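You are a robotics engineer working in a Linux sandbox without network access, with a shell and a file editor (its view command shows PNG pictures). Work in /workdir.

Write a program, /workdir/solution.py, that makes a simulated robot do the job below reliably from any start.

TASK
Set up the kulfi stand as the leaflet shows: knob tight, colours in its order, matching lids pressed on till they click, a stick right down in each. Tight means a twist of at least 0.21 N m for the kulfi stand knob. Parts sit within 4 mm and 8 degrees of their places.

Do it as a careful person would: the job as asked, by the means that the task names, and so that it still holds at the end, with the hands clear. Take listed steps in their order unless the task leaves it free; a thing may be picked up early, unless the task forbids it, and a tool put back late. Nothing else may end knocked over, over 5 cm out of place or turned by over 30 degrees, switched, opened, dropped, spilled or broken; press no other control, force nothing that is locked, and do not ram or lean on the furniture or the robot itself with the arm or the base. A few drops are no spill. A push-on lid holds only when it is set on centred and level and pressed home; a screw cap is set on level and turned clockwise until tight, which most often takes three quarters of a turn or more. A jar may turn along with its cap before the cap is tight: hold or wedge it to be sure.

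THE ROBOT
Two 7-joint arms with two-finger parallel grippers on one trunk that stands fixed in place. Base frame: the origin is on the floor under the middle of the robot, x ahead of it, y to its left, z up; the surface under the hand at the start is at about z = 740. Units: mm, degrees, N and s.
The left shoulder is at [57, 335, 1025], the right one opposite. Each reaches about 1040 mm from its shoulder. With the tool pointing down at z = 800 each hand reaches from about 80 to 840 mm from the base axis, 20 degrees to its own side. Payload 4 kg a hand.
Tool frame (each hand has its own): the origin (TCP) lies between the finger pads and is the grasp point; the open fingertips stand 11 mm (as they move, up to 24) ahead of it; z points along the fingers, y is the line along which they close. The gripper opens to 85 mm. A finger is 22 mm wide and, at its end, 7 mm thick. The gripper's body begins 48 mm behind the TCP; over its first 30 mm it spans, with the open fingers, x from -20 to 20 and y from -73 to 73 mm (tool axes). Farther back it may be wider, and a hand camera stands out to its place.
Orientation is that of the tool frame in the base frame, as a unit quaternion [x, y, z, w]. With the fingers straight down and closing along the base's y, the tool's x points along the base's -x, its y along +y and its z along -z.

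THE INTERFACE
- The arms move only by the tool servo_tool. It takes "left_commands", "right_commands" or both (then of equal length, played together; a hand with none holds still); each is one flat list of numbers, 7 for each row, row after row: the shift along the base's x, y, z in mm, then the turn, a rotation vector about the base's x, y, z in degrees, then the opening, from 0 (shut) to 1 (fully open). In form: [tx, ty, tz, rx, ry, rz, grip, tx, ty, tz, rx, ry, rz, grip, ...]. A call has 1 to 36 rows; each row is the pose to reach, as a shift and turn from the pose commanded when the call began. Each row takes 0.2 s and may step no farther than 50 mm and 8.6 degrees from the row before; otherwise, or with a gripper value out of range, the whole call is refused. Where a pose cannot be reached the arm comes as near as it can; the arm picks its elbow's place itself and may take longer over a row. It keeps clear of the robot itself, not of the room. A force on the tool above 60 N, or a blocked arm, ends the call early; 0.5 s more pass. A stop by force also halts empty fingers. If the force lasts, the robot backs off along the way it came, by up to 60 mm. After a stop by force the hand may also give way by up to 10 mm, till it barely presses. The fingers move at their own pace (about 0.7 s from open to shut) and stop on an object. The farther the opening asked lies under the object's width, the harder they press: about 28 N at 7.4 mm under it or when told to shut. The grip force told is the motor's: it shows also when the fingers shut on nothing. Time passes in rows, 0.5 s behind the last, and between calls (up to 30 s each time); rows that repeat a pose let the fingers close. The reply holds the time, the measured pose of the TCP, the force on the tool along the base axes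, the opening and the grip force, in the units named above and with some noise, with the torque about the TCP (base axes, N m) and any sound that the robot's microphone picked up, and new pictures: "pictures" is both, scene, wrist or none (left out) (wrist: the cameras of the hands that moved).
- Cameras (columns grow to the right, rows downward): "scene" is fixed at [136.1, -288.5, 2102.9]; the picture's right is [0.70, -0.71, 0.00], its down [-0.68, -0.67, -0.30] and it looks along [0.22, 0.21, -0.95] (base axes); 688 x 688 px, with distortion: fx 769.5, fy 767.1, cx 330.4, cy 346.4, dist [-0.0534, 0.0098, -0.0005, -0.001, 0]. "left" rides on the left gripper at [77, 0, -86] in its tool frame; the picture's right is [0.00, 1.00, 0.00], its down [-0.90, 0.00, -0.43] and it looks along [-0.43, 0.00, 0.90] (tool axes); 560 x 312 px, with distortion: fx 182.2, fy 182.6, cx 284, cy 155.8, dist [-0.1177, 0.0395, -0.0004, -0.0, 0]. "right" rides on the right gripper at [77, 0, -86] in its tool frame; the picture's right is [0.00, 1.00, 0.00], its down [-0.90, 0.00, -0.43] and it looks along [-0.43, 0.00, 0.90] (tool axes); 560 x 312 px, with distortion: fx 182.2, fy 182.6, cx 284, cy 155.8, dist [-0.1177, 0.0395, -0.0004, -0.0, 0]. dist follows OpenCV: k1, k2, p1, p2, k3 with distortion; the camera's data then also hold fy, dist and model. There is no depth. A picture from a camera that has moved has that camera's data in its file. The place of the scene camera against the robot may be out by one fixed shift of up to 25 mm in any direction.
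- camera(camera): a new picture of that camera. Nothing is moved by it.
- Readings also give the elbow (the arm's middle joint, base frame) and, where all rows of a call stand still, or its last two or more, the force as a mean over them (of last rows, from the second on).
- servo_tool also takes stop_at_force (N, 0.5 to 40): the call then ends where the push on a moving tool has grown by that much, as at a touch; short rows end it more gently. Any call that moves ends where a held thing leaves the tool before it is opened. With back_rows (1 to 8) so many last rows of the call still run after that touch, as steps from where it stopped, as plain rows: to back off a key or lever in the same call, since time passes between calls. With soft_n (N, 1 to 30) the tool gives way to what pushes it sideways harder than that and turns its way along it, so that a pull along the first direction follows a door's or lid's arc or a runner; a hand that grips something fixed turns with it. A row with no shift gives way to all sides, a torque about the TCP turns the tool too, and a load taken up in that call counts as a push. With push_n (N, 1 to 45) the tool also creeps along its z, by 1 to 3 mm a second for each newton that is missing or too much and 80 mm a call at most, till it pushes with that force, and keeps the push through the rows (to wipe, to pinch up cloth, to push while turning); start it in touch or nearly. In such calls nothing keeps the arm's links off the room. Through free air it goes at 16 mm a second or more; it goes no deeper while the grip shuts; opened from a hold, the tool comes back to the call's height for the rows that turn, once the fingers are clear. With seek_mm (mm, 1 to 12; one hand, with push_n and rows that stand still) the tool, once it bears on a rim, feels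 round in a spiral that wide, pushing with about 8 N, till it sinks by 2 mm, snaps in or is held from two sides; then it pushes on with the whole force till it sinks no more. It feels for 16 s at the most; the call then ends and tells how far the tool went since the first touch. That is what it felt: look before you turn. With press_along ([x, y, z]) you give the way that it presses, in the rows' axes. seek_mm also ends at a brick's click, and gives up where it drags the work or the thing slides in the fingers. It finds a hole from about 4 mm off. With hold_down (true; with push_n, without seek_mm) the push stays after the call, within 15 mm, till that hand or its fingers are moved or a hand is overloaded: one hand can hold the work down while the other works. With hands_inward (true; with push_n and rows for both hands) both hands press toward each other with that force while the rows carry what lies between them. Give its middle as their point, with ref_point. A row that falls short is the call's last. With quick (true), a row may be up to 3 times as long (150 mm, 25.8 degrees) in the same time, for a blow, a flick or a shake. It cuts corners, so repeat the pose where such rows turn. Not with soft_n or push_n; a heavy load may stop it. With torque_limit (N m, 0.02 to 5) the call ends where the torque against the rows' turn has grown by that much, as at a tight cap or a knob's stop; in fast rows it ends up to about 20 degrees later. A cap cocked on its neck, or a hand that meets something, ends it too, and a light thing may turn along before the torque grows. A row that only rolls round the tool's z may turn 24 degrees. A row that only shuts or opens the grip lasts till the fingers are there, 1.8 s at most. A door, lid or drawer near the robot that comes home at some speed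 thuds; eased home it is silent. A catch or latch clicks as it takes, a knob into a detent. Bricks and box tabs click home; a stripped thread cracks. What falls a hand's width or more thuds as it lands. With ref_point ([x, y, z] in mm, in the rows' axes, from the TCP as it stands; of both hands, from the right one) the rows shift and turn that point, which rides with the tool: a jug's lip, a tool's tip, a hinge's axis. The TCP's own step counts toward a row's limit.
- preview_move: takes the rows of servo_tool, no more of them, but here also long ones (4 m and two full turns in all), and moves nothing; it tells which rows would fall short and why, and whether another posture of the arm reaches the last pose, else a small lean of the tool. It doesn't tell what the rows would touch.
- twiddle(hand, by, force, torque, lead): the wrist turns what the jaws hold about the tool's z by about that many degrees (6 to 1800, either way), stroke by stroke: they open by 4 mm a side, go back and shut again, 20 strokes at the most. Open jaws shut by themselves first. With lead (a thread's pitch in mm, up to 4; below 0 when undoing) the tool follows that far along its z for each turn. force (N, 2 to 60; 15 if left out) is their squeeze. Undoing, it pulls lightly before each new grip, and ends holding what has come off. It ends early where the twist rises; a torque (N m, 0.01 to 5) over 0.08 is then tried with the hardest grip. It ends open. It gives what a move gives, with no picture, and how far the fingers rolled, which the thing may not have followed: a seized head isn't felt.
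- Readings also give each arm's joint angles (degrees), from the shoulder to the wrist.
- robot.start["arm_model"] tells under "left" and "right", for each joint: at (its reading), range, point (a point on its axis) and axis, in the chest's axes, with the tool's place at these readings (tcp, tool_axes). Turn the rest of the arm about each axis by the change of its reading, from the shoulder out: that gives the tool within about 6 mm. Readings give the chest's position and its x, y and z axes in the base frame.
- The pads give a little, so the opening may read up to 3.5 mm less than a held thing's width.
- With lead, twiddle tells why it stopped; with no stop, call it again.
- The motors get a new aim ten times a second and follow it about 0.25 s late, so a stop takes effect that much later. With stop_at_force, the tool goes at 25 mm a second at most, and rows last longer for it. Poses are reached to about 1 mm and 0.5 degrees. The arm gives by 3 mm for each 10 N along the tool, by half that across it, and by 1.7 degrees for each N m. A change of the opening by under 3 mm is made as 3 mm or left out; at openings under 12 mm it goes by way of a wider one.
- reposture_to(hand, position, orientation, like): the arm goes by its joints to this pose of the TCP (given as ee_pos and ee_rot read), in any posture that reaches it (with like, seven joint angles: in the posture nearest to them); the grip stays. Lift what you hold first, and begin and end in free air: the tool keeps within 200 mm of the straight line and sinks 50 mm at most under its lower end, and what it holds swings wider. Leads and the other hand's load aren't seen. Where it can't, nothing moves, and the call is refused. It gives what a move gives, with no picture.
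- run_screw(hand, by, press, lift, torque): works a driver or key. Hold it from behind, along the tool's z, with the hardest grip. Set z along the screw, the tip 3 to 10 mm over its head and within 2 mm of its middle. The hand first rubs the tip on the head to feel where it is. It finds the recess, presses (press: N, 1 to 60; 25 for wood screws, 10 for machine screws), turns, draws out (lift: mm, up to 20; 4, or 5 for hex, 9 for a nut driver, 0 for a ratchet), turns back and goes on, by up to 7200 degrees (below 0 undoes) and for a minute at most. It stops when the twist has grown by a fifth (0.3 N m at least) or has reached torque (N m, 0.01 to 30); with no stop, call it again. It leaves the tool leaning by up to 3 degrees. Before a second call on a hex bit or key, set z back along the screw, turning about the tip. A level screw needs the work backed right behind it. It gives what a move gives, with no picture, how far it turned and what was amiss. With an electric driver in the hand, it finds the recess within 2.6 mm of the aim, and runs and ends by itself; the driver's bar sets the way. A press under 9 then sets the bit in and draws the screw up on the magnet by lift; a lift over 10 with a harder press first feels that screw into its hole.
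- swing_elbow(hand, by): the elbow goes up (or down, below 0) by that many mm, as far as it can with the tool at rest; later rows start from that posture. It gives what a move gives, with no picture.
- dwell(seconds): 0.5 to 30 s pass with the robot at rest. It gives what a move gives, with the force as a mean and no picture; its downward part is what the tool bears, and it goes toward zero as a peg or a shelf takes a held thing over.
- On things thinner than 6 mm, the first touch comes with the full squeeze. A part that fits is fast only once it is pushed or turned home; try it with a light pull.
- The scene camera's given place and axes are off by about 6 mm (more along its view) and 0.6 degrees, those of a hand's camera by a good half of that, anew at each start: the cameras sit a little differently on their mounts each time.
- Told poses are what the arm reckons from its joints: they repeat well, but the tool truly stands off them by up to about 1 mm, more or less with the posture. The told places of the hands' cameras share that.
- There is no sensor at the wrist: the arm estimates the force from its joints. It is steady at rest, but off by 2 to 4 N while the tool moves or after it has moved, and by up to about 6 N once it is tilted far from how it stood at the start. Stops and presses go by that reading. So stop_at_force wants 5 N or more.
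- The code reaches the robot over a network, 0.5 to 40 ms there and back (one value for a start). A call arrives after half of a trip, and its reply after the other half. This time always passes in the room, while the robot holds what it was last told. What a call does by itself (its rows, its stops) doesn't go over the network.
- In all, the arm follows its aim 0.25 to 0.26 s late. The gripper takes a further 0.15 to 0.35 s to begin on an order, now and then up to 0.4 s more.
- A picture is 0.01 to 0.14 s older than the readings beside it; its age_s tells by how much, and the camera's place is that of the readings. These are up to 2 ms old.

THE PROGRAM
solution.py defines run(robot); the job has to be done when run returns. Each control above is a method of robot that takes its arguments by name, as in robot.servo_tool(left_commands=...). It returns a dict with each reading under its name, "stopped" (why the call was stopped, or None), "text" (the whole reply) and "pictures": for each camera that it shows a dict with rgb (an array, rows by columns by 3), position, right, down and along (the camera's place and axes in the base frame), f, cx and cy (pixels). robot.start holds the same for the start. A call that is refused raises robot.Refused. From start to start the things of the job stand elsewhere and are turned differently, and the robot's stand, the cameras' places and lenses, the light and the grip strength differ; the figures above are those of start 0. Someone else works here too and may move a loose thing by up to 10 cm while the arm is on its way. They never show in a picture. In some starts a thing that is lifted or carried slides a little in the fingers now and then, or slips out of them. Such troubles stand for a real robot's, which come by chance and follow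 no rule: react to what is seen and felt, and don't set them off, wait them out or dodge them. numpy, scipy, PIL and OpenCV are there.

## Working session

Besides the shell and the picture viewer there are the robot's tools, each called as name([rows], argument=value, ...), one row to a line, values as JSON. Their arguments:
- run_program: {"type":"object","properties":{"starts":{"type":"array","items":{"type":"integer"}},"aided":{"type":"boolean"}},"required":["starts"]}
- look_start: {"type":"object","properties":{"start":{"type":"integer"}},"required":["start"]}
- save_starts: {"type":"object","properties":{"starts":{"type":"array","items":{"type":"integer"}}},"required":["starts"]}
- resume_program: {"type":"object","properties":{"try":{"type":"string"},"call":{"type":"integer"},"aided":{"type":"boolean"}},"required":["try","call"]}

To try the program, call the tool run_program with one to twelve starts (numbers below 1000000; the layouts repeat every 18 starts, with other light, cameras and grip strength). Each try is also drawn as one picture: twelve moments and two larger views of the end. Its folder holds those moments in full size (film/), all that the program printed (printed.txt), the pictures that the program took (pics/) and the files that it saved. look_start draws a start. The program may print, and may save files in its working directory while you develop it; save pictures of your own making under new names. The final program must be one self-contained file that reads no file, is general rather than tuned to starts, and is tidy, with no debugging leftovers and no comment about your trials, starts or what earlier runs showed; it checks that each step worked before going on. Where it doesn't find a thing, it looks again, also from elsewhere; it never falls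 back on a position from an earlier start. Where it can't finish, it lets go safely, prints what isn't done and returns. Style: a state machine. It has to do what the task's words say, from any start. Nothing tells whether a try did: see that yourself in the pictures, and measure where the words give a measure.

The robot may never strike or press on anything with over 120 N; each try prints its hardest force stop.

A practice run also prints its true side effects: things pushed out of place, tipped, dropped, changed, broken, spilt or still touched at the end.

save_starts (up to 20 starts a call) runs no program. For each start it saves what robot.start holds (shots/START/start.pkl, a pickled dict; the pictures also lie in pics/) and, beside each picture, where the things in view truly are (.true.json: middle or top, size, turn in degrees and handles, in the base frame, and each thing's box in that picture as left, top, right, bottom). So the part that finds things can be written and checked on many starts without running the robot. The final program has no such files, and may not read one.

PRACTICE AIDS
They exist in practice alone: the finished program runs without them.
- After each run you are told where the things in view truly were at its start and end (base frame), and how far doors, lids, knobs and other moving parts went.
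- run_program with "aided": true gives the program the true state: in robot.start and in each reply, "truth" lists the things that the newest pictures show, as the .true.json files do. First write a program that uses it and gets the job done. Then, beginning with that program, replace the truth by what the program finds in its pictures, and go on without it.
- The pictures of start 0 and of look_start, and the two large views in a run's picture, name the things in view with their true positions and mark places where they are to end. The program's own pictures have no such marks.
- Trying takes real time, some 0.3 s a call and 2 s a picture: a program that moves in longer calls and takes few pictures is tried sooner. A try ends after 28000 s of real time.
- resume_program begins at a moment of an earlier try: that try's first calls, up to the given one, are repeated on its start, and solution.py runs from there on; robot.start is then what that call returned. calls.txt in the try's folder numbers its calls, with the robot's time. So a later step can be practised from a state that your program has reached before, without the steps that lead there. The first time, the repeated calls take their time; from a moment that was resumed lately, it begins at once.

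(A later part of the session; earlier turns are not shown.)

```bash
cd /workdir/dev; cat p1.py
```

```text
"""Sets up the kulfi stand as its leaflet shows.

A state machine runs through the leaflet's steps: plate, knob, moulds, lids, sticks. Each part is
found afresh just before it is taken, is measured in the fingers, and is checked once it is set.
A part that goes missing is hunted for, and one that lies askew is set upright before it is used.
Lengths are in mm, angles in degrees, forces in N, torques in N m.
"""
import copy
import itertools
import math
from collections import Counter
from dataclasses import dataclass, replace
from enum import Enum, auto

import cv2
import numpy as np
from scipy.spatial.transform import Rotation

# ---------------------------------------------------------------------------------------------
# The parts


@dataclass(frozen=True)
class Kind:
    name: str
    profile: tuple      # circles (height over the foot, radius) that span the shape
    width: float = 0    # between the pads
    pinch: float = 0    # height over the foot at which the pads take it
    bite: float = 0     # how far the fingertips reach past that height
    lean: float = 0     # how far the hand may lean with it
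    entry: float = 0    # height of its foot over the table where it may first touch the stand
    seat: float = 0     # the same once it is set
    slack: float = 0    # how far over that height it may be felt to stop
    push: float = 0     # the force with which it is pressed before the fingers let go
    rests: tuple = ()   # tilts at which it may be let go on the table, each with a cost
    boss: tuple = ()    # a further circle, which stands out from its top
    marks: tuple = ()   # rings (height, radius, side they show to, look, weight) that tell top from bottom

    @property
    def height(self):
        return self.profile[-1][0]

    @property
    def radius(self):
        return max(radius for _, radius in self.profile)

    @property
    def solid(self):
        return self.profile + (self.boss,) * bool(self.boss)

    @property
    def size(self):
        return math.hypot(self.radius, self.height / 2)


STAND = Kind('stand', ((8, 87.6),))
PLATE = Kind('plate', ((4, 87.9),), width=28.3, pinch=12, bite=4.5, lean=15, entry=81, seat=52, slack=3.5,
             rests=((0, 0),))
KNOB = Kind('knob', ((0, 8), (8, 15.7), (26, 15.7)), width=31.4, pinch=18, bite=8, entry=81, seat=75, slack=4.5,
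            rests=((0, 0), (10, 2), (90, 12), (105, 15)), marks=((0, 5, -1, 'brass', 0.6),))
MOULD = Kind('mould', ((0, 13), (73, 21), (85, 21)), width=42, pinch=82, bite=17, lean=25, entry=56, seat=8, slack=5,
             rests=((0, 0), (84, 12)))
LID = Kind('lid', ((0, 24.4), (11, 24.2)), width=48.8, pinch=7, bite=4.5, lean=20, entry=93, seat=83, slack=4.5, push=20,
           rests=((0, 0), (25, 1), (45, 2), (60, 5), (90, 15)), boss=(18, 6),
           marks=((18, 1, 1, 'hole', 0.25), (9, 1, -1, 'hole', 0.25), (15, 3, 0, None, 0.15)))
STICK = Kind('stick', ((0, 2.7), (130, 2.7)), width=5.6, pinch=118, bite=12, lean=40, entry=102, seat=24, slack=20,
             rests=((90, 10), (70, 12), (50, 15)))

TABLE = 740.0
UP = np.array([0.0, 0.0, 1.0])
UPRIGHT = Rotation.identity()
HOLE_CIRCLE, HOLE_RADIUS = 62.0, 18.3
RACK_LENGTH, RACK_WIDTH, RACK_TOP, RACK_PITCH = 240.0, 50.0, TABLE + 40, 40.0

# Hue range, and the weights of red, green and blue that bring out an edge against grey or white.
TINTS = {'pink': ((-45, 6), (1, -1, 0)),
         'green': ((62, 170), (-0.7, 1, -0.3)),
         'yellow': ((29, 58), (0.5, 0.5, -1)),
         'wood': ((6, 29), (1, -0.3, -0.7)),
         'cane': ((25, 44), (1, -0.3, -0.7)),
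         'brass': ((15, 65), (0.5, 0.5, -1))}
COLOURS = ('pink', 'green', 'yellow')
TABLE_GREY = 110


def bearing(angle):
    """Level unit vectors at these angles."""
    angle = np.radians(angle)
    return np.stack([np.cos(angle), np.sin(angle), np.zeros_like(angle)], axis=-1)


def wrap(angle, period=360.0):
    return (angle + period / 2) % period - period / 2


def unit(vectors):
    return vectors / (np.linalg.norm(vectors, axis=-1, keepdims=True) + 1e-9)


def yawed(angle):
    return Rotation.from_rotvec(np.multiply.outer(angle, UP), degrees=True)


def pitched(angle):
    return Rotation.from_rotvec(np.multiply.outer(angle, (0, 1, 0)), degrees=True)


def level_distance(first, second):
    return np.linalg.norm((first - second)[..., :2], axis=-1)


def hull_points(profile, count=60):
    ring = bearing(np.arange(count) * 360 / count)
    return np.vstack([height * UP + radius * ring for height, radius in profile])


def tip_reach(opening):
    """How far the fingertips stand ahead of the TCP."""
    return math.sqrt(57.15 ** 2 - (opening / 2 - 4.925) ** 2) - 32.045


def finger_thickness(behind_tip):
    return np.interp(behind_tip, (0, 30, 55), (7.5, 9, 31))


# ---------------------------------------------------------------------------------------------
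# Seeing


class Camera:
    """A camera's mount on its carrier (a tool, or the base), and the correction found for it."""

    def __init__(self, picture, origin=np.zeros(3), turn=UPRIGHT):
        axes = np.column_stack([picture['right'], picture['down'], picture['along']])
        self.place = turn.inv().apply(np.array(picture['position']) - origin)
        self.axes = turn.inv() * Rotation.from_matrix(axes)
        self.correct(np.zeros(6))

    def correct(self, correction):
        self.correction = correction
        self.true_place = self.place + correction[:3]
        self.true_axes = (Rotation.from_rotvec(correction[3:], degrees=True) * self.axes).as_matrix()


class View:
    """One picture, with the geometry to project the room into it."""

    def __init__(self, picture, camera, origin=np.zeros(3), turn=UPRIGHT, opening=None):
        self.camera, self.origin, self.turn, self.opening = camera, origin, turn.as_matrix(), opening
        self.focal = np.array([picture['f'], picture.get('fy', picture['f'])])
        self.centre = np.array([picture['cx'], picture['cy']])
        self.distortion = picture.get('dist', (0, 0, 0, 0, 0))
        self.rgb = self.balance(np.asarray(picture['rgb'], np.float32))
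        self.size = np.array(self.rgb.shape[1::-1])
        self.hidden = np.zeros(self.rgb.shape[:2], np.float32)     # the height under which each pixel shows nothing
        self.cache = {}

    @staticmethod
    def balance(rgb):
        """Scales the channels so that the commonest dull colour, the table's, is a middle grey."""
        pixels = cv2.blur(rgb, (5, 5))[::4, ::4].reshape(-1, 3)
        top, low = pixels.max(1), pixels.min(1)
        dull = pixels[(top > 50) & (top < 190) & (top - low < 0.3 * top)]
        if len(dull) < 200:
            return rgb
        level = np.median(dull.mean(1))
        cast = np.median(dull / dull.mean(1, keepdims=True), axis=0)
        return (rgb / cast * (TABLE_GREY / level)).astype(np.float32)

    @property
    def eye(self):
        return self.origin + self.turn @ self.camera.true_place

    def project(self, points):
        local = (points - self.eye) @ (self.turn @ self.camera.true_axes)
        depth = np.maximum(local[..., 2], 1.0)
        x, y = np.clip(local[..., 0] / depth, -3, 3), np.clip(local[..., 1] / depth, -3, 3)
        k1, k2, p1, p2, k3 = self.distortion
        r2 = x * x + y * y
        radial = 1 + r2 * (k1 + r2 * (k2 + r2 * k3))
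        bent = np.stack([x * radial + 2 * p1 * x * y + p2 * (r2 + 2 * x * x),
                         y * radial + p1 * (r2 + 2 * y * y) + 2 * p2 * x * y], axis=-1)
        return bent * self.focal + self.centre

    def onto_level(self, pixels, height):
        """Where the rays of these pixels meet a level plane."""
        matrix = np.array([[self.focal[0], 0, self.centre[0]], [0, self.focal[1], self.centre[1]], [0, 0, 1]])
        flat = cv2.undistortPointsIter(np.asarray(pixels, float).reshape(-1, 1, 2), matrix,
                                       np.array(self.distortion, float), None, None, (3, 30, 1e-8))[:, 0]
        rays = np.c_[flat, np.ones(len(flat))] @ (self.turn @ self.camera.true_axes).T
        return self.eye + rays * ((height - self.eye[2]) / np.minimum(rays[:, 2], -1e-3))[:, None]

    def hiding(self, bodies, margin=2, wholly=True):
        """The same view, less what these convex bodies cover, or only that of it which lies under their tops."""
        view, cover = copy.copy(self), np.zeros_like(self.hidden)
        for points in sorted(bodies, key=lambda points: points[:, 2].max()):
            outline = cv2.convexHull(np.round(self.project(points)).astype(np.int32))
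            top = self.eye[2] if wholly else points[:, 2].max() - 2
            cv2.fillConvexPoly(cover, outline, top)
            cv2.polylines(cover, [outline], True, top, 2 * margin)
        view.hidden = np.maximum(self.hidden, cover)
        return view

    def sees(self, points):
        """Whether the points lie in the picture, and neither in a hidden part nor behind the gripper."""
        pixels = self.project(points)
        seen = ((pixels > 2) & (pixels < self.size - 3)).all(-1)
        seen &= sample(self.hidden, pixels, cv2.INTER_NEAREST) < points[..., 2]
        if self.opening is None:
            return seen
        eye = self.camera.true_place
        rays = (points - self.origin) @ self.turn - eye
        for face in (12, -12):
            share = (face - eye[0]) / np.minimum(rays[..., 0], -1e-3)
            across = np.abs(eye[1] + share * rays[..., 1]) - self.opening / 2
            behind = tip_reach(self.opening) - eye[2] - share * rays[..., 2]
            finger = (behind > -2) & (across > -2) & (across < finger_thickness(behind) + 4)
            seen &= ~((share < 1) & (finger | (behind > 55)))
        return seen

    def likeness(self, look):
        """An image that is about 1 or more on things of this look, and about 0 on the table."""
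        if look not in self.cache:
            light = np.log((self.rgb.mean(2) + 10) / (TABLE_GREY + 10)) / 0.3
            if look in TINTS:
                smooth = cv2.GaussianBlur(self.rgb, (0, 0), 0.7)
                hue, saturation, value = cv2.split(cv2.cvtColor(smooth, cv2.COLOR_RGB2HSV))
                first, last = TINTS[look][0]
                inside = (last - first) / 2 - np.abs(wrap(hue - (first + last) / 2))
                dull = 0.1 if look in ('pink', 'green', 'wood') else 0.2
                image = (np.clip(inside / 6 + 0.5, 0, 1) * np.clip((saturation - dull) / 0.2, 0, 1)
                         * np.clip((value - 15) / 15, 0, 1))
                if look in ('cane', 'brass'):
                    image *= np.clip(light + 1.7, 0, 1)
            elif look == 'hole':
                image = np.abs(light - cv2.medianBlur(cv2.medianBlur(light, 5), 5)) / 1.5
            elif look == 'black':
                image = np.log((TABLE_GREY + 10) / (self.rgb.max(2) + 10)) / 0.3
            else:
                image = light if look == 'light' else -light
            self.cache[look] = image.astype(np.float32)
        return self.cache[look]

    def patches(self, look, width):
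        """The likeness, within 0 and 1, of patches that are not much wider than so many mm."""
        if (look, width) not in self.cache:
            image = self.likeness('black' if look == 'dark' else look)
            side = int((1.5 * width + 8) * self.focal[0] / max(self.eye[2] - TABLE - 80, 80)) | 1
            image = np.minimum(image, cv2.morphologyEx(image, cv2.MORPH_TOPHAT, np.ones((side, side))))
            self.cache[look, width] = np.clip(image - {'light': 1, 'dark': 0.4}.get(look, 0), 0, 1)
        return self.cache[look, width]

    def edge_image(self, look):
        weights = TINTS[look][1] if look in TINTS else np.full(3, 1 / 3 if look == 'light' else -1 / 3)
        return self.rgb @ np.array(weights, np.float32)


def sample(image, pixels, method=cv2.INTER_LINEAR):
    flat = pixels.reshape(-1, 2).astype(np.float32)
    padded = np.vstack([flat, np.zeros((-len(flat) % 1024 or 1024, 2), np.float32)]).reshape(-1, 1024, 2)
    values = cv2.remap(image, padded, None, method, borderMode=cv2.BORDER_REPLICATE)
    return values.ravel()[:len(flat)].reshape(pixels.shape[:-1])


def outline_match(view, profile, look, feet):
    """For each place, the shares of an upright thing's outline that are borne out and that are in view."""
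    heights, radii = np.array(profile, float).T
    ring = bearing(np.arange(24) * 15.0)
    drop = np.maximum(view.eye[2] - feet[:, None, None, 2] - heights, 1.0)
    outermost = ((((feet - view.eye) @ ring.T)[..., None] + radii) / drop).argmax(-1)
    centres = feet[:, None] + heights[outermost][..., None] * UP
    pixel = np.linalg.norm(feet - view.eye, axis=1)[:, None, None] / view.focal[0]
    band, radius = np.maximum(1.3 * pixel, 2.0), radii[outermost][..., None]
    image = view.likeness(look)
    inner = np.maximum(*(sample(image, view.project(centres + (radius - share * band) * ring)) for share in (0.4, 1)))
    outer = sample(image, view.project(centres + (radius + 1.3 * band) * ring))
    if look == 'dark':
        outer = np.maximum(outer, -outer - 1)
    seen = view.sees(centres + radius * ring)
    return np.array([(np.clip(inner - outer, -1, 1) * seen).mean(1), seen.mean(1)])


def grid(centre, half_x, half_y, step):
    xs, ys = np.meshgrid(np.arange(-half_x, half_x + 1e-6, step), np.arange(-half_y, half_y + 1e-6, step))
    return centre + np.stack([xs.ravel(), ys.ravel(), np.zeros(xs.size)], axis=1)


def search(views, profile, look, feet, count=1):
    """The places that the views agree on, as (match, foot), the best first."""
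    def match(places):
        borne_out, in_view = sum(outline_match(view, profile, look, places) for view in views)
        return borne_out / np.maximum(in_view, 0.5 + 0.25 * len(views))

    height, radius = profile[-1]
    if look in TINTS:
        probes = feet[:, None] + height * UP + 0.7 * radius * bearing(np.arange(4) * 90.0)
        votes = sum(sample(view.likeness(look), view.project(probes)).mean(1) > 0.3 for view in views)
        feet = feet[votes >= (len(views) + 2) // 3]
    found = []
    matches = match(feet) if len(feet) else np.zeros(0)
    while len(feet) and len(found) < count + 2:
        nearby = grid(feet[matches.argmax()], 4, 4, 1)
        fine = match(nearby)
        found.append((fine.max(), nearby[fine.argmax()]))
        apart = np.linalg.norm(feet - found[-1][1], axis=1) > 1.6 * radius
        feet, matches = feet[apart], matches[apart]
    return sorted(found, key=lambda entry: -entry[0])[:count]


def hull_match(view, image, bodies, inside, outside):
    """For convex bodies, the shares of the outline that the image bears out and that are in view.

    The image is probed so many pixels inside and outside of the outline.
    """
    rows, pixels = np.arange(len(bodies))[:, None], view.project(bodies)
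    corners = (pixels @ bearing(np.arange(25) * 15.0)[:, :2].T).argmax(1)
    sides = np.diff(pixels[rows, corners], axis=1)
    lengths = np.linalg.norm(sides, axis=-1) + 1e-9
    run = np.cumsum(lengths, axis=1)
< truncated lines 320-351 >
...nts, posts, reach):
    """At each point, the highest top within reach among upright posts (x, y, radius, top)."""
    tops = np.full(points.shape[:-1], TABLE)
    for post in posts:
        tops[(level_distance(points, post[:3]) < post[2] + reach) & (tops < post[3])] = post[3]
    return tops


def seed_points(views, kind, look, centre, reach, rng):
    """Points over the table, within reach of a centre, that have this look in most views, and in how many."""
    images = [view.patches(look, 2 * kind.radius) for view in views]
    points = [centre[None]]
    for view, image in zip(views, images):
        pixels = np.argwhere((image > 0.5) & (view.hidden < view.eye[2] - 1))[:, ::-1]
        if len(pixels):
            points.append(view.onto_level(rng.choice(pixels, 60000), TABLE + 3 + 165 * rng.random(60000) ** 2))
    points = np.vstack(points)
    points = points[(np.abs(points - centre)[:, :2] < reach).all(1)]
    seen = np.array([view.sees(points) for view in views])
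    alike = [sample(cv2.dilate(image, None), view.project(points)) > 0.5 for view, image in zip(views, images)]
    votes = (seen & alike).sum(0)
    agreed = votes > 0.65 * seen.sum(0)
    return points[agreed], votes[agreed]


def settle(views, kind, look, seeds, posts, rng):
    """The pose among the seeds that suits the views best: (match, middle, axis).

    Guesses are bred in separate broods, one for each rough direction of the axis.
    """
    directions = np.vstack([UP, -UP, bearing(np.arange(8) * 45.0)])
    first, second = rng.choice(seeds, (2, 4000))
    axes = unit(second - first + rng.normal(0, 0.4 * kind.radius, first.shape))
    broods = np.argsort(-directions @ axes.T, axis=1)[:, :300:3]
    middles, axes = (first + second)[broods] / 2, axes[broods]
    heights, radii = np.array(kind.solid, float).T
    posts = posts[level_distance(posts[:, :3], seeds[0]) < posts[:, 2] + 4 * kind.size + 30]
    for generation, spread in enumerate(np.geomspace(12, 1, 16)):
        if kind is KNOB:    # too round to show its tilt, but it always stands or lies
            axes = unit(np.where(np.abs(axes[..., 2:]) > 0.7, axes * UP, axes * (1, 1, 0)))
        middles = np.clip(middles, seeds.min(0) - kind.size / 2, seeds.max(0) + kind.size / 2)
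        lowest = (axes[..., 2:] * (heights - kind.height / 2) - np.hypot(axes[..., :1], axes[..., 1:2]) * radii).min(-1)
        middles[..., 2] = np.clip(middles[..., 2], TABLE - lowest, support(middles, posts, kind.size / 2) + 3 - lowest)
        matches = pose_match(views, kind, look, middles.reshape(-1, 3), axes.reshape(-1, 3), kind.marks).reshape(-1, 100)
        fittest = np.argsort(-matches.max(1))[:max(len(directions) - generation, 3), None]
        parents = fittest, np.tile(np.argsort(-matches, axis=1)[fittest[:, 0], :10], 10)
        middles, axes = middles[parents], axes[parents]
        sizes = spread * rng.random((len(axes), 100, 1)) ** 2 * (np.arange(100) >= 10)[:, None]
        middles += sizes * (rng.normal(size=axes.shape) + rng.normal(size=sizes.shape) * axes * kind.height / 50)
        axes = unit(axes + sizes * rng.normal(size=axes.shape) / kind.size)
    return pose_match(views, kind, look, middles[0, :1], axes[0, :1])[0], middles[0, 0], axes[0, 0]


def find_strays(views, kind, look, centre, reach, posts, count):
    """Things that lie anyhow near a centre, on the table or on posts, as (match, middle, axis), the best first."""
    rng = np.random.default_rng(0)
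    seeds, votes = seed_points(views, kind, look, centre, reach, rng)
    borne = seeds[:, 2] < support(seeds, posts, kind.size) + 2 * kind.size
    seeds, votes = seeds[borne], votes[borne]
    found = []
    while len(seeds) > 5 and len(found) < count:
        some = rng.permutation(np.unique(np.round(seeds / 6), axis=0, return_index=True)[1])[:1500]
        crowd = np.exp(-((seeds[some, None] - seeds[some]) ** 2).sum(-1) / kind.size ** 2) @ votes[some] ** 3.0
        near = np.linalg.norm(seeds - seeds[some[crowd.argmax()]], axis=1) < kind.size + 15
        found.append(settle(views, kind, look, seeds[near], posts, rng))
        seeds, votes = seeds[~near], votes[~near]
    return sorted(found, key=lambda entry: -entry[0])


def find_edges(view, points, look, reach):
    """Along the outline of the points' hull: (outline points, edge pixels, outward normals, count in view)."""
    pixels = view.project(points)
    corners = cv2.convexHull(pixels.astype(np.float32), returnPoints=False)[:, 0]
    corners = np.r_[corners, corners[0]]
    sides = np.diff(pixels[corners], axis=0)
    lengths = np.linalg.norm(sides, axis=1) + 1e-9
    run = np.r_[0, np.cumsum(lengths)]
    stations = np.arange(0.5, run[-1], max(1.5, run[-1] / 150))
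    side = np.searchsorted(run, stations) - 1
    share = ((stations - run[side]) / lengths[side])[:, None]
    on = points[corners[side]] * (1 - share) + points[corners[side + 1]] * share
    at = view.project(on)
    normals = sides[side][:, ::-1] * (1, -1) / lengths[side][:, None]
    normals *= np.sign(((at - pixels.mean(0)) * normals).sum(1))[:, None]
    steps = np.arange(-reach - 1, reach + 1.01, 0.25)
    across = sample(view.edge_image(look), at[:, None] + steps[:, None] * normals[:, None], cv2.INTER_CUBIC)
    across = (np.roll(across, 1, axis=0) + across + np.roll(across, -1, axis=0)) / 3
    fall = across[:, :-8] - across[:, 8:]
    best = fall.argmax(1)
    seen = view.sees(on)
    good = seen & (best > 0) & (best < fall.shape[1] - 1) & (fall.max(1) > 5.5)
    rows, best = np.flatnonzero(good), best[good]
    before, peak, after = (fall[rows, best + k] for k in (-1, 0, 1))
    offsets = steps[4:][best] + 0.125 * (before - after) / (before - 2 * peak + after - 1e-6)
    return on[good], at[good] + offsets[:, None] * normals[good], normals[good], seen.sum()


def solve(misfit, values, spreads, tolerance):
    """Robust least squares on a misfit in pixels; each value is held to zero by its spread."""
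    free = np.flatnonzero(spreads)
    stiffness = 1 / spreads[free] ** 2
    for _ in range(6):
        residual = misfit(values)
        slopes = np.column_stack([(misfit(values + 0.01 * np.eye(len(values))[k]) - residual) / 0.01 for k in free])
        weighted = slopes.T / (1 + (residual / tolerance) ** 2)
        values = values.copy()
        values[free] -= np.linalg.solve(weighted @ slopes + np.diag(stiffness),
                                        weighted @ residual + stiffness * values[free])
    return values, misfit(values)


@dataclass
class Fit:
    place: np.ndarray
    turn: Rotation
    support: float      # share of the outline in view that lies on an edge
    growth: float       # pixels by which the outline looks wider than the model


def fit_outline(views, points, look, place, turn=UPRIGHT, shift=(20, 20, 0), tilt=(0, 0, 0), reach=4.0,
                frame=UPRIGHT, camera=None):
    """Lays a convex body on the edges in the views.

    shift and tilt tell how freely it moves along and about the frame's axes. A camera that is
    named has its mount corrected along with it.
    """
    spreads = np.r_[shift, tilt, 0.4, (4, 4, 4, 0.45, 0.45, 0.45) if camera else np.zeros(6)]
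    values = np.r_[np.zeros(7), camera.correction if camera else np.zeros(6)]

    def pose(trial):
        if camera:
            camera.correct(trial[7:])
        return place + frame.apply(trial[:3]), Rotation.from_rotvec(frame.apply(trial[3:6]), degrees=True) * turn

    def misfit(trial):
        at, turned = pose(trial)
        return np.concatenate([((view.project(at + body @ turned.as_matrix().T) - pixels) * normals).sum(1) + trial[6]
                               for view, body, pixels, normals in edges])

    for span in (reach, max(reach / 2, 2.0), 2.0):
        at, turned = pose(values)
        edges, in_view = [], 0
        for view in views:
            on, pixels, normals, count = find_edges(view, at + turned.apply(points), look, span)
            edges.append((view, (on - at) @ turned.as_matrix(), pixels, normals))
            in_view += count
        if sum(len(entry[1]) for entry in edges) < 12:
            return Fit(place, turn, 0.0, 0.0)
        values, residual = solve(misfit, values, spreads, span / 4)
    return Fit(*pose(values), np.sum(np.abs(residual) < 0.8) / in_view, values[6])


def pattern_yaw(views, centre, circles):
    """The turn, within a sixth of a circle, of six like rings (height, radius) round the centre."""
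    yaws = np.arange(0, 60, 0.5)
    ring = bearing(np.arange(24) * 15.0)
    middles = centre * (1, 1, 0) + HOLE_CIRCLE * bearing(yaws[:, None, None] + 60 * np.arange(6)[:, None])
    strength = np.zeros(len(yaws))
    for view, (height, radius) in itertools.product(views, circles):
        band = 0.8 * np.linalg.norm(centre - view.eye) / view.focal[0]
        inner, outer = (sample(view.likeness('light'), view.project(middles + height * UP + (radius + side) * ring))
                        for side in (-band, band))
        seen = view.sees(middles + height * UP + radius * ring)
        strength += (np.tanh(np.abs(inner - outer) * 1.5) * seen).sum((1, 2)) / np.maximum(seen.sum((1, 2)), 24)
    offsets = wrap(yaws - yaws[strength.argmax()], 60)
    weights = np.maximum(strength - 0.3 * strength.max() - 0.7 * np.median(strength), 0) * (np.abs(offsets) < 8) + 1e-9
    return yaws[strength.argmax()] + offsets @ weights / weights.sum()


def colour_turn(views, centre, colours):
    """How far the stand has turned, if clearly, going by the colours of its moulds: {former direction: colour}."""
    turns, strength = np.arange(-180, 180, 1.5), 0
    rim = (MOULD.seat + MOULD.height) * UP + 17 * bearing(np.arange(12) * 30.0)
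    for view, (direction, colour) in itertools.product(views, colours.items()):
        points = centre + HOLE_CIRCLE * bearing(direction + turns)[:, None] + rim
        strength += np.where(view.sees(points), sample(view.likeness(colour), view.project(points)), 0.5).mean(1)
    strength = strength / (len(views) * len(colours)) - np.abs(turns) / 2000
    return turns[strength.argmax()] if strength.max() > strength[len(turns) // 2] + 0.15 else 0.0


def find_discs(views, feet):
    """The stand and the plate, told apart by the plate's holes: {kind: foot}."""
    ring = HOLE_CIRCLE * bearing(np.arange(72) * 5.0) + 5 * UP
    discs = {}
    for match, foot in search(views, STAND.profile, 'light', feet, count=2):
        if match < 0.5:
            continue
        light = np.concatenate([sample(view.likeness('light'), view.project(foot + ring))[view.sees(foot + ring)]
                                - sample(view.likeness('light'), view.project(foot + ring * (1.37, 1.37, 1))).mean()
                                for view in views])
        discs.setdefault(PLATE if np.mean(light < -1) > 0.33 else STAND, foot)
    return discs


def align(view, seen_at, true_at):
    """Corrects a fixed camera so that what it saw at some places falls on their true places."""
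    pixels = view.project(np.array(seen_at))

    def misfit(correction):
        view.camera.correct(correction)
        return (view.project(np.array(true_at)) - pixels).ravel() * 3

    solve(misfit, view.camera.correction, np.array([20, 20, 15, 0.5, 0.5, 0.5]), 100)


RACK_FACE = np.array([(x * RACK_LENGTH / 2, y * RACK_WIDTH / 2, 0) for x in (-1, 1) for y in (-1, 1)])


def find_rack(views, centre):
    """The top face of the stick rack, as a Fit; None if it is not seen."""
    step, half = 3, 690
    places = grid(centre * (1, 1, 0) + RACK_TOP * UP, half, half, step)
    seen = [view.sees(places) for view in views]
    lit = [view.likeness('wood') * np.clip(view.likeness('light') + 1.7, 0, 1) for view in views]
    wood = sum(sample(image, view.project(places)) * mask for view, image, mask in zip(views, lit, seen))
    wood = (wood / np.maximum(sum(seen), 1)).reshape(2 * half // step + 1, -1).astype(np.float32)
    patch = grid(np.zeros(3), 150, 150, step)
    best = (0.0, None, None)
    for yaw in range(0, 180, 4):
        beyond = (np.abs(yawed(-yaw).apply(patch)[:, :2]) - (RACK_LENGTH / 2, RACK_WIDTH / 2)).max(1)
        face, border = beyond < 0, (beyond > 0) & (beyond < 20)
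        kernel = (face / face.sum() - border / border.sum()).reshape(101, 101).astype(np.float32)
        match = cv2.filter2D(wood, -1, kernel, borderType=cv2.BORDER_CONSTANT)
        best = max(best, (float(match.max()), int(match.argmax()), yaw), key=lambda entry: entry[0])
    if best[0] < 0.35:
        return None
    return fit_outline(views, RACK_FACE, 'wood', places[best[1]], yawed(best[2]), tilt=(0, 0, 5), reach=5)


LEAFLET_FACE = np.array([(0.355 * height, y, height) for height in (0, 260) for y in (-210, 210)])


def find_leaflet(views, stand):
    """The corners of the leaflet, which leans back behind the stand."""
    faces = np.vstack([grid(stand + (250, 0, 0), 100, 200, 10)[:, None] + yawed(yaw).apply(LEAFLET_FACE)
                       for yaw in range(-12, 13, 4)])
    return faces[sum(hull_match(view, np.clip(view.likeness('light') - 1, 0, 1), faces, 4, 4)[0] for view in views).argmax()]


def read_leaflet(view):
    """The colours of the leaflet's view from above, clockwise from the far left; None if not legible."""
    spots = []
    for colour in COLOURS:
        _, _, stats, middles = cv2.connectedComponentsWithStats((view.likeness(colour) > 0.6).astype(np.uint8))
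        spots += [(colour, middle, area) for (_, _, width, height, area), middle in zip(stats[1:], middles[1:])
                  if 15 < area < 900 and area > 0.5 * width * height]
    if len(spots) < 6:
        return None
    places = view.onto_level([middle for _, middle, _ in spots], TABLE)[:, :2]
    areas = np.array([area for _, _, area in spots])
    best = (0.12, None)
    for first, second in itertools.permutations(range(len(spots)), 2):
        side = places[second] - places[first]
        if not 12 < np.linalg.norm(side) < 48:
            continue
        for third in np.flatnonzero(np.linalg.norm(places - places[second], axis=1) < 48):
            next_side = places[third] - places[second]
            size = side[1] * next_side[0] - side[0] * next_side[1]
            if size < 0.5 * np.linalg.norm(side) * np.linalg.norm(next_side) + 1:
                continue
            corners = places[first] + np.cumsum([0 * side, side, next_side, next_side - side, -side, -next_side], axis=0)
            distances = np.linalg.norm(corners[:, None] - places, axis=2)
            ring = distances.argmin(1)
            error = distances.min(1).mean() / math.sqrt(size)
            if error < best[0] and areas[ring].max() < 2.5 * areas[ring].min():
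                best = (error, ring)
    if best[1] is None:
        return None
    ring = best[1]
    offsets = places[ring] - places[ring].mean(0)
    rightmost = np.argmin(offsets[:, 1] / np.linalg.norm(offsets, axis=1))
    order = tuple(spots[k][0] for k in np.roll(ring, 2 - rightmost))
    return order if all(order.count(colour) == 2 for colour in COLOURS) else None
```

```bash
cd /workdir/dev; sed -n 315,356p p1.py; cat p2.py
```

```text
    rows, pixels = np.arange(len(bodies))[:, None], view.project(bodies)
    corners = (pixels @ bearing(np.arange(25) * 15.0)[:, :2].T).argmax(1)
    sides = np.diff(pixels[rows, corners], axis=1)
    lengths = np.linalg.norm(sides, axis=-1) + 1e-9
    run = np.cumsum(lengths, axis=1)
    stations = run[:, -1:] * (np.arange(40) + 0.5) / 40
    side = (run[:, None] < stations[..., None]).sum(-1)
    share = ((run[rows, side] - stations) / lengths[rows, side])[..., None]
    on = bodies[rows, corners[rows, side]] * share + bodies[rows, corners[rows, side + 1]] * (1 - share)
    at, normals = view.project(on), unit(sides[rows, side][..., ::-1] * (1, -1))
    contrast = sample(image, at - inside * normals) - 0.75 * sample(image, at + outside * normals)
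    seen = view.sees(on)
    return np.array([(contrast * seen).mean(1), seen.mean(1)])


def pose_match(views, kind, look, middles, axes, marks=()):
    """How well the views bear out the outline, and the marks, of a thing with each of these middles and axes."""
    across = unit(np.cross(axes, (0.6, 0.48, 0.64)))
    frames = np.stack([across, np.cross(axes, across), axes], axis=1)

    def placed(profile, count):
        return middles[:, None] + (hull_points(profile, count) - kind.height / 2 * UP) @ frames

    bodies, borne_out, in_view = placed(kind.profile, 8 if kind is STICK else 20), 0, 0
    bleed = 0.6 if look in COLOURS else 0
    for view in views:
        shares = hull_match(view, view.patches(look, 2 * kind.radius), bodies, 1.1 - bleed, 1.3 + bleed)
        borne_out, in_view = borne_out + shares[0], in_view + shares[1]
        for height, radius, side, mark, weight in marks:
            ring = placed(((height, radius),), 6)
            shown = view.sees(ring).mean(1) * (side * (unit(view.eye - middles) * axes).sum(1) > -0.1)
            there = np.clip(sample(view.likeness(mark or look), view.project(ring)), 0, 1).mean(1)
            borne_out += weight * shown * (there - 0.35)
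    return borne_out / np.maximum(in_view, 0.4 + 0.35 * len(views))


def support(points, posts, reach):
    """At each point, the highest top within reach among upright posts (x, y, radius, top)."""
    tops = np.full(points.shape[:-1], TABLE)
    for post in posts:
        tops[(level_distance(points, post[:3]) < post[2] + reach) & (tops < post[3])] = post[3]
    return tops


def find_slide(view, top, axis):
    """How far a held stick has slid down, going by where its dark top ends in the slit between the pads."""
    slides = np.arange(26, -18, -0.25)
    light = sample(view.edge_image('light'), view.project(top - slides[:, None] * axis))
    rise = (light[12:] - light[:-12]) * (light[:-12] < 0.5 * TABLE_GREY)
    steep = np.flatnonzero(rise > 0.25 * TABLE_GREY)
    return slides[6 + steep[0] + rise[steep[0]:][:12].argmax()] if len(steep) else math.nan


def find_tip(view, pinch, tip):
    """The pixel at which a held stick ends against the bare table; None if it is not seen."""
    start, end = view.project(np.array([pinch + 0.3 * (tip - pinch), tip]))
    length = np.linalg.norm(end - start)
    along = (end - start) / length
    across = along[::-1] * (1, -1)
    runs, sides = np.arange(0, length + 40, 0.25), np.arange(-20, 20.1, 0.25)
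    strip = sample(view.edge_image('wood'), start + runs[:, None, None] * along + sides[:, None] * across, cv2.INTER_CUBIC)
    ridge = cv2.GaussianBlur(strip - np.median(strip, axis=1, keepdims=True), (0, 0), sigmaX=3, sigmaY=1)
    column, track = ridge[0].argmax(), []
    for row in ridge:
        first = max(column - 2, 0)
        column = first + row[first:column + 3].argmax()
        track.append(column)
    strength = ridge[np.arange(len(runs)), track]
    faded = np.flatnonzero(strength < 0.3 * np.median(strength[:40]))
    if np.median(strength[:40]) < 8 or not len(faded) or faded[0] < 40:
        return None
    shaft = slice(faded[0] - 36, faded[0] - 14)
    last = np.flatnonzero(strength[:faded[0] + 1] > 0.5 * np.median(strength[shaft]))[-1]
    return start + runs[last] * along + sides[track[shaft]].mean() * across


# ---------------------------------------------------------------------------------------------
# Moving

FULL_OPENING = 85.0
UPPER_ARM, FOREARM, WRIST_TO_TCP = 420.0, 315.0, 310.0
HEADINGS = np.arange(-220.0, 221.0, 10.0)
OVER_ALL = TABLE + 112      # clear of every part but the sticks
GIVE = 0.75                 # mm of command for each newton of push

# Points on the gripper's body, its camera and the wrist, in the tool frame.
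HOUSING = np.array([(x, y, -48) for x in (-20, 0, 20) for y in np.linspace(-73, 73, 13)]
                   + [(x, y, -72) for x in range(30, 101, 14) for y in (-24, -8, 8, 24)]
                   + [(*45 * bearing(angle)[:2], z) for angle in range(0, 360, 45) for z in range(-330, -89, 40)])


class Trouble(Exception):
    """A step did not work as it should."""


def attitude(heading, lean):
    """The tool pointing down, with its camera toward the heading and its fingers leaning that way."""
    return yawed(heading) * pitched(-lean) * Rotation.from_quat([1, 0, 0, 0])


@dataclass(frozen=True)
class Pose:
    """A pose of the tool with the fingers closing level, or an array of such poses."""
    place: np.ndarray
    heading: float
    lean: float = 0.0

    def __getitem__(self, index):
        heading, lean = np.broadcast_arrays(self.heading, self.lean, self.place[:, 0])[:2]
        return Pose(self.place[index], heading[index], lean[index])

    @property
    def turn(self):
        return attitude(self.heading, self.lean)

    def carry(self, points):
        """Where these points of the tool frame lie."""
        return self.place[..., None, :] + points @ np.swapaxes(self.turn.as_matrix(), -1, -2)

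    def raised(self, rise):
        return replace(self, place=self.place + np.multiply.outer(rise, UP))

    def at_least(self, height):
        return self.raised(np.maximum(height - self.place[..., 2], 0))

    def toward(self, goal, share):
        return Pose(self.place + np.multiply.outer(share, goal.place - self.place),
                    self.heading + share * (goal.heading - self.heading), self.lean + share * (goal.lean - self.lean))

    def is_near(self, other):
        return (level_distance(self.place, other.place) < 30
                and math.hypot(self.heading - other.heading, 2 * (self.lean - other.lean)) < 25)


def steps_between(start, goal, stride):
    """Poses from start to goal, one a row, with short steps at both ends."""
    rows = max(np.linalg.norm(goal.place - start.place) / stride,
               math.hypot(goal.heading - start.heading, goal.lean - start.lean) / 7.8)
    for count in itertools.count(1):
        steps = np.minimum(np.minimum(np.arange(1, count + 1), np.arange(count, 0, -1)) / 2.5, 1)
        if steps.sum() >= rows:
            return [start.toward(goal, share) for share in np.cumsum(steps) / steps.sum()]


def finger_points(opening):
    return np.array([(x, side * (opening / 2 + share * finger_thickness(behind)), tip_reach(opening) - behind)
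                     for x in (-11, 0, 11) for side in (-1, 1) for share in (0, 1) for behind in (0, 15, 30, 42, 55)])


def clearance(points, posts, enough):
    """The least gap between each set of points and upright posts (x, y, radius, top); a gap overhead counts twice."""
    flat = points.reshape(-1, 3)
    gaps = np.full(len(flat), float(enough))
    for x, y, radius, top in posts:
        low = np.flatnonzero((flat[:, 2] < top + enough / 2) & (np.abs(flat[:, 0] - x) < radius + enough))
        gap = np.maximum(np.hypot(flat[low, 0] - x, flat[low, 1] - y) - radius, 2 * (flat[low, 2] - top))
        gaps[low] = np.minimum(gaps[low], gap)
    return gaps.reshape(points.shape[:-1]).min(-1)


class Lie(Enum):
    READY = auto()      # upright on the table or in the rack
    ASTRAY = auto()     # lying in some other known way
    HELD = auto()
    LOST = auto()       # only its last place is known


@dataclass(eq=False)
class Thing:
    kind: Kind
    look: str
    foot: np.ndarray
    yaw: float = 0.0
    tilt: float = 0.0   # toward its yaw
    lie: Lie = Lie.READY

    @property
    def known(self):
        return self.lie in (Lie.READY, Lie.ASTRAY)

    @property
    def turn(self):
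        return yawed(self.yaw) * pitched(self.tilt)

    @property
    def axis(self):
        return self.turn.apply(UP)

    @property
    def middle(self):
        return self.foot + self.kind.height / 2 * self.axis

    @property
    def points(self):
        return self.foot + self.turn.apply(hull_points(self.kind.solid, 24))

    @property
    def posts(self):
        kind, slant = self.kind, math.sin(math.radians(self.tilt))
        ends = self.foot + np.linspace(0, kind.height, 2 + int(slant * kind.height / 10))[:, None] * self.axis
        return [(*(first + second)[:2] / 2, max(kind.radius, 7), max(first[2], second[2]) + slant * kind.radius)
                for first, second in zip(ends, ends[1:])]

    def put(self, middle, axis, lie):
        self.foot, self.lie = middle - self.kind.height / 2 * axis, lie
        self.yaw = math.degrees(math.atan2(axis[1], axis[0]))
        self.tilt = math.degrees(math.atan2(math.hypot(*axis[:2]), axis[2]))

    def turn_round(self):
        self.put(self.middle, -self.axis, self.lie)

    def grasp(self, heading, lean):
        """The pose at which the pads take it, with the fingertips short of what it lies on."""
        kind, slant = self.kind, np.radians(lean)
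        pinch, floor = self.foot + kind.pinch * self.axis, self.points[:, 2].min() + (0 if kind is STICK else 2.5)
        lowest = pinch[2] - kind.bite * np.cos(slant) - 11 * np.abs(np.sin(slant))
        pose = Pose(pinch - attitude(heading, lean).apply((tip_reach(kind.width) - kind.bite) * UP), heading, lean)
        return pose.raised(np.maximum(floor - lowest, 0))


@dataclass
class Hold:
    """How a thing sits in the fingers: its foot and its turn in the tool frame."""
    thing: Thing
    foot: np.ndarray
    turn: Rotation
    slide: float = math.nan     # what the camera read for a stick before it was lifted

    @classmethod
    def taken(cls, thing, pose):
        """The hold that the fingers get when they shut at this pose; the pads centre and align the thing."""
        tilt = math.degrees(math.atan2(thing.axis @ bearing(pose.heading), thing.axis[2]))
        turn = attitude(0, pose.lean + tilt).inv() * yawed(thing.yaw - pose.heading)
        pinch = pose.turn.inv().apply(thing.foot + thing.kind.pinch * thing.axis - pose.place) * (1, 0, 1)
        return cls(thing, pinch - turn.apply(thing.kind.pinch * UP), turn)

    @property
    def axis(self):
        return self.turn.apply(UP)

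    @property
    def lean(self):
        """The tool's lean at which the thing is upright."""
        return math.degrees(math.atan2(self.axis[0], -self.axis[2]))

    @property
    def middle(self):
        return self.foot + self.thing.kind.height / 2 * self.axis

    @property
    def points(self):
        return self.foot + self.turn.apply(hull_points(self.thing.kind.solid, 24))

    def pose_for(self, foot, heading):
        """The tool's pose at which the thing stands upright on this foot."""
        return Pose(foot - attitude(heading, self.lean).apply(self.foot), heading, self.lean)


class Hand:
    """One arm, with its gripper, its camera and what it holds."""

    def __init__(self, robot, name):
        self.robot, self.name, self.side = robot, name, 1 if name == 'left' else -1
        self.reply = robot.start
        self.shoulder = np.add(robot.start['chest position'], robot.start['arm_model'][name]['point'][1])
        self.rest = Pose(np.array([380.0, 560.0 * self.side, 1020.0]), 30.0 * self.side)
        self.camera = Camera(robot.start['pictures'][name], self.place, self.turn)
        self.opening, self.hold = FULL_OPENING, None
        self.clicked = False    # whether a click was heard since it last took something

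    def reading(self, key):
        return np.array(self.reply[f'{self.name}_{key}'], float)

    @property
    def place(self):
        return self.reading('ee_pos')

    @property
    def turn(self):
        return Rotation.from_quat(self.reading('ee_rot'))

    @property
    def width(self):
        return float(self.reading('gripper_width'))

    @property
    def twist(self):
        """The torque against a clockwise turn."""
        return float(self.reading('moment')[2])

    @property
    def pose(self):
        closing, fingers = self.turn.as_matrix().T[1:]
        ahead = self.azimuth(self.place)
        heading = ahead + wrap(math.degrees(math.atan2(closing[0], -closing[1])) - ahead)
        return Pose(self.place, heading, math.degrees(math.atan2(fingers @ bearing(heading), -fingers[2])))

    def carry(self, points):
        """Where these points of the tool frame lie now."""
        return self.place + self.turn.apply(points)

    def points(self, opening):
        """Points on the hand and its load, in the tool frame."""
        return np.vstack([finger_points(max(opening, self.width)), HOUSING] + ([self.hold.points] if self.hold else []))

    def azimuth(self, place):
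        return np.degrees(np.arctan2(place[..., 1] - self.shoulder[1], place[..., 0] - self.shoulder[0]))

    def strain(self, pose):
        """How hard it is to take a pose with the elbow up; 0 is easy, 10 too hard."""
        def angle(first, second):
            return np.degrees(np.arctan2(first, second))

        across, closing, fingers = np.moveaxis(pose.turn.as_matrix(), -1, 0)
        wrist = pose.place - WRIST_TO_TCP * fingers
        span = np.linalg.norm(wrist - self.shoulder, axis=-1)
        pitch = (np.arcsin((wrist - self.shoulder)[..., 2] / span)
                 - np.arccos(np.clip((span ** 2 + FOREARM ** 2 - UPPER_ARM ** 2) / (2 * span * FOREARM), -1, 1)))
        forearm = yawed(self.azimuth(wrist)) * pitched(-np.degrees(pitch))
        along, sideways, over = np.moveaxis(forearm.inv().apply(fingers), -1, 0)
        bend, roll = angle(np.hypot(sideways, over), along), angle(np.abs(sideways), -over)
        spin = angle(np.abs(forearm.inv().apply(closing)[..., 0]), forearm.inv().apply(across)[..., 0])
        crowding = 380 - level_distance(wrist, self.shoulder * (1, -1, 1))
        excess = np.maximum.reduce([(span - 660) / 65, (310 - span) / 55, (30 - bend) / 18, (bend - 100) / 20,
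                                    (roll - 100) / 40, (spin - 135) / 35, crowding / 80, 0 * span])
        swing = np.abs(pose.heading - self.azimuth(pose.place))
        return 10 * excess ** 2 + (swing / 130) ** 2 + 100 * (swing > 135)

    def can_reach(self, *goals):
        """Whether the arm could go through the poses."""
        start, back, rows = self.pose, self.turn.inv(), [np.zeros(7)]
        for goal in goals:
            for pose in (start.toward(goal, share) for share in (0.25, 0.5, 0.75, 1)):
                turn = (pose.turn * back).as_rotvec(degrees=True)
                turn = min(turn, turn - 360 * unit(turn), key=lambda option: np.linalg.norm(option - rows[-1][3:6]))
                rows.append(np.r_[pose.place - self.place, turn, self.opening / FULL_OPENING])
            start = goal
        return 'fall short' not in self.robot.preview_move(**{f'{self.name}_commands': np.ravel(rows[1:]).tolist()})['text']

    def send(self, rows, **options):
        """Plays rows of shift, turn and opening, all in mm and degrees; listens, and minds the load."""
        rows = np.array(rows, float)
        self.opening = rows[-1, 6]
        rows[:, 6] = np.clip(rows[:, 6] / FULL_OPENING, 0, 1)
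        self.reply = self.robot.servo_tool(**{f'{self.name}_commands': rows.ravel().tolist()}, **options)
        self.clicked |= 'snap' in str(self.reply.get('heard'))
        if self.hold and not self.clicked:
            kind = self.hold.thing.kind
            if 'left the tool' in str(self.reply['stopped']) or self.width < 0.8 * kind.width - 2:
                self.release(kind.width + 14)
                raise Trouble(f'the {kind.name} slipped out of the fingers')
        return self.reply

    def follow(self, *goals, opening=None, stride=45.0, **options):
        """Goes through the poses in straight lines, and comes to rest; tells whether nothing stopped it."""
        opening = self.opening if opening is None else opening
        askew = (self.pose.turn * self.turn.inv()).as_rotvec(degrees=True)
        if np.linalg.norm(askew) > 4:
            self.send([[0, 0, 0, *turn, opening] for turn in np.linspace(0, askew, 2 + int(np.linalg.norm(askew) / 6))])
        path = [self.pose]
        for goal in goals:
            path += steps_between(path[-1], goal, stride) + [goal]
        start, place, turn = path.pop(0), self.place, self.turn
        while path:
            chunk = list(itertools.takewhile(lambda pose: abs(pose.heading - start.heading) < 120, path[:36]))
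            self.send([[*(pose.place - place), *(pose.turn * turn.inv()).as_rotvec(degrees=True), opening]
                       for pose in chunk], **options)
            start, path = chunk[-1], path[len(chunk):]
            place, turn = start.place, start.turn
            if self.reply['stopped'] or np.linalg.norm(self.place - place) > 40:
                return False
        return True

    def feel_down(self, goal, slack):
        """Lowers the tool till it meets something twice, or is within slack of the goal; gives the height left."""
        for _ in range(5):
            before = self.place[2]
            if self.follow(goal, stride=5, stop_at_force=8):
                break
            if before - self.place[2] < 1.5 or self.place[2] - goal.place[2] < slack:
                break
        return self.place[2] - goal.place[2]

    def press(self, force):
        """Pushes down with about this force, and eases off again."""
        self.send([[0, 0, -GIVE * force * share, 0, 0, 0, self.opening] for share in (0.4, 0.7, 0.9, 1, 1, 1, 0.5, 0)])

    def grip(self, opening):
        self.send([[0, 0, 0, 0, 0, 0, opening]])

    def release(self, opening):
        """Opens the fingers; the thing counts as lost till it is seen or felt again."""
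        hold, self.hold = self.hold, None
        hold.thing.put(self.carry(hold.middle), self.turn.apply(hold.axis), Lie.LOST)
        self.grip(max(opening, 24))

    def view(self):
        picture = self.robot.camera(camera=self.name)['pictures'][self.name]
        return View(picture, self.camera, self.place, self.turn, self.width)

    def read_slide(self, view):
        top = self.carry(self.hold.foot + STICK.height * self.hold.axis)
        return find_slide(view, top, self.turn.apply(self.hold.axis))

    def past_load(self, view):
        return view.hiding([self.carry(self.hold.points)]) if self.hold else view

    def vantage(self, point, heading, lean, distance):
        """A pose from which the camera sees the point clear of the fingers."""
        sight = np.array([-0.07, 0, 1]) * distance + self.camera.place
        return Pose(point - attitude(heading, lean).apply(sight), heading, lean)

    def unfold(self):
        """Takes the resting pose with the elbow up and the wrist joints in mid-range."""
        self.reply = self.robot.reposture_to(hand=self.name, position=self.rest.place.tolist(),
                                             orientation=self.rest.turn.as_quat().tolist(),
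                                             like=[-30 * self.side, 20, 0, 95, 0, 70, 0])
```

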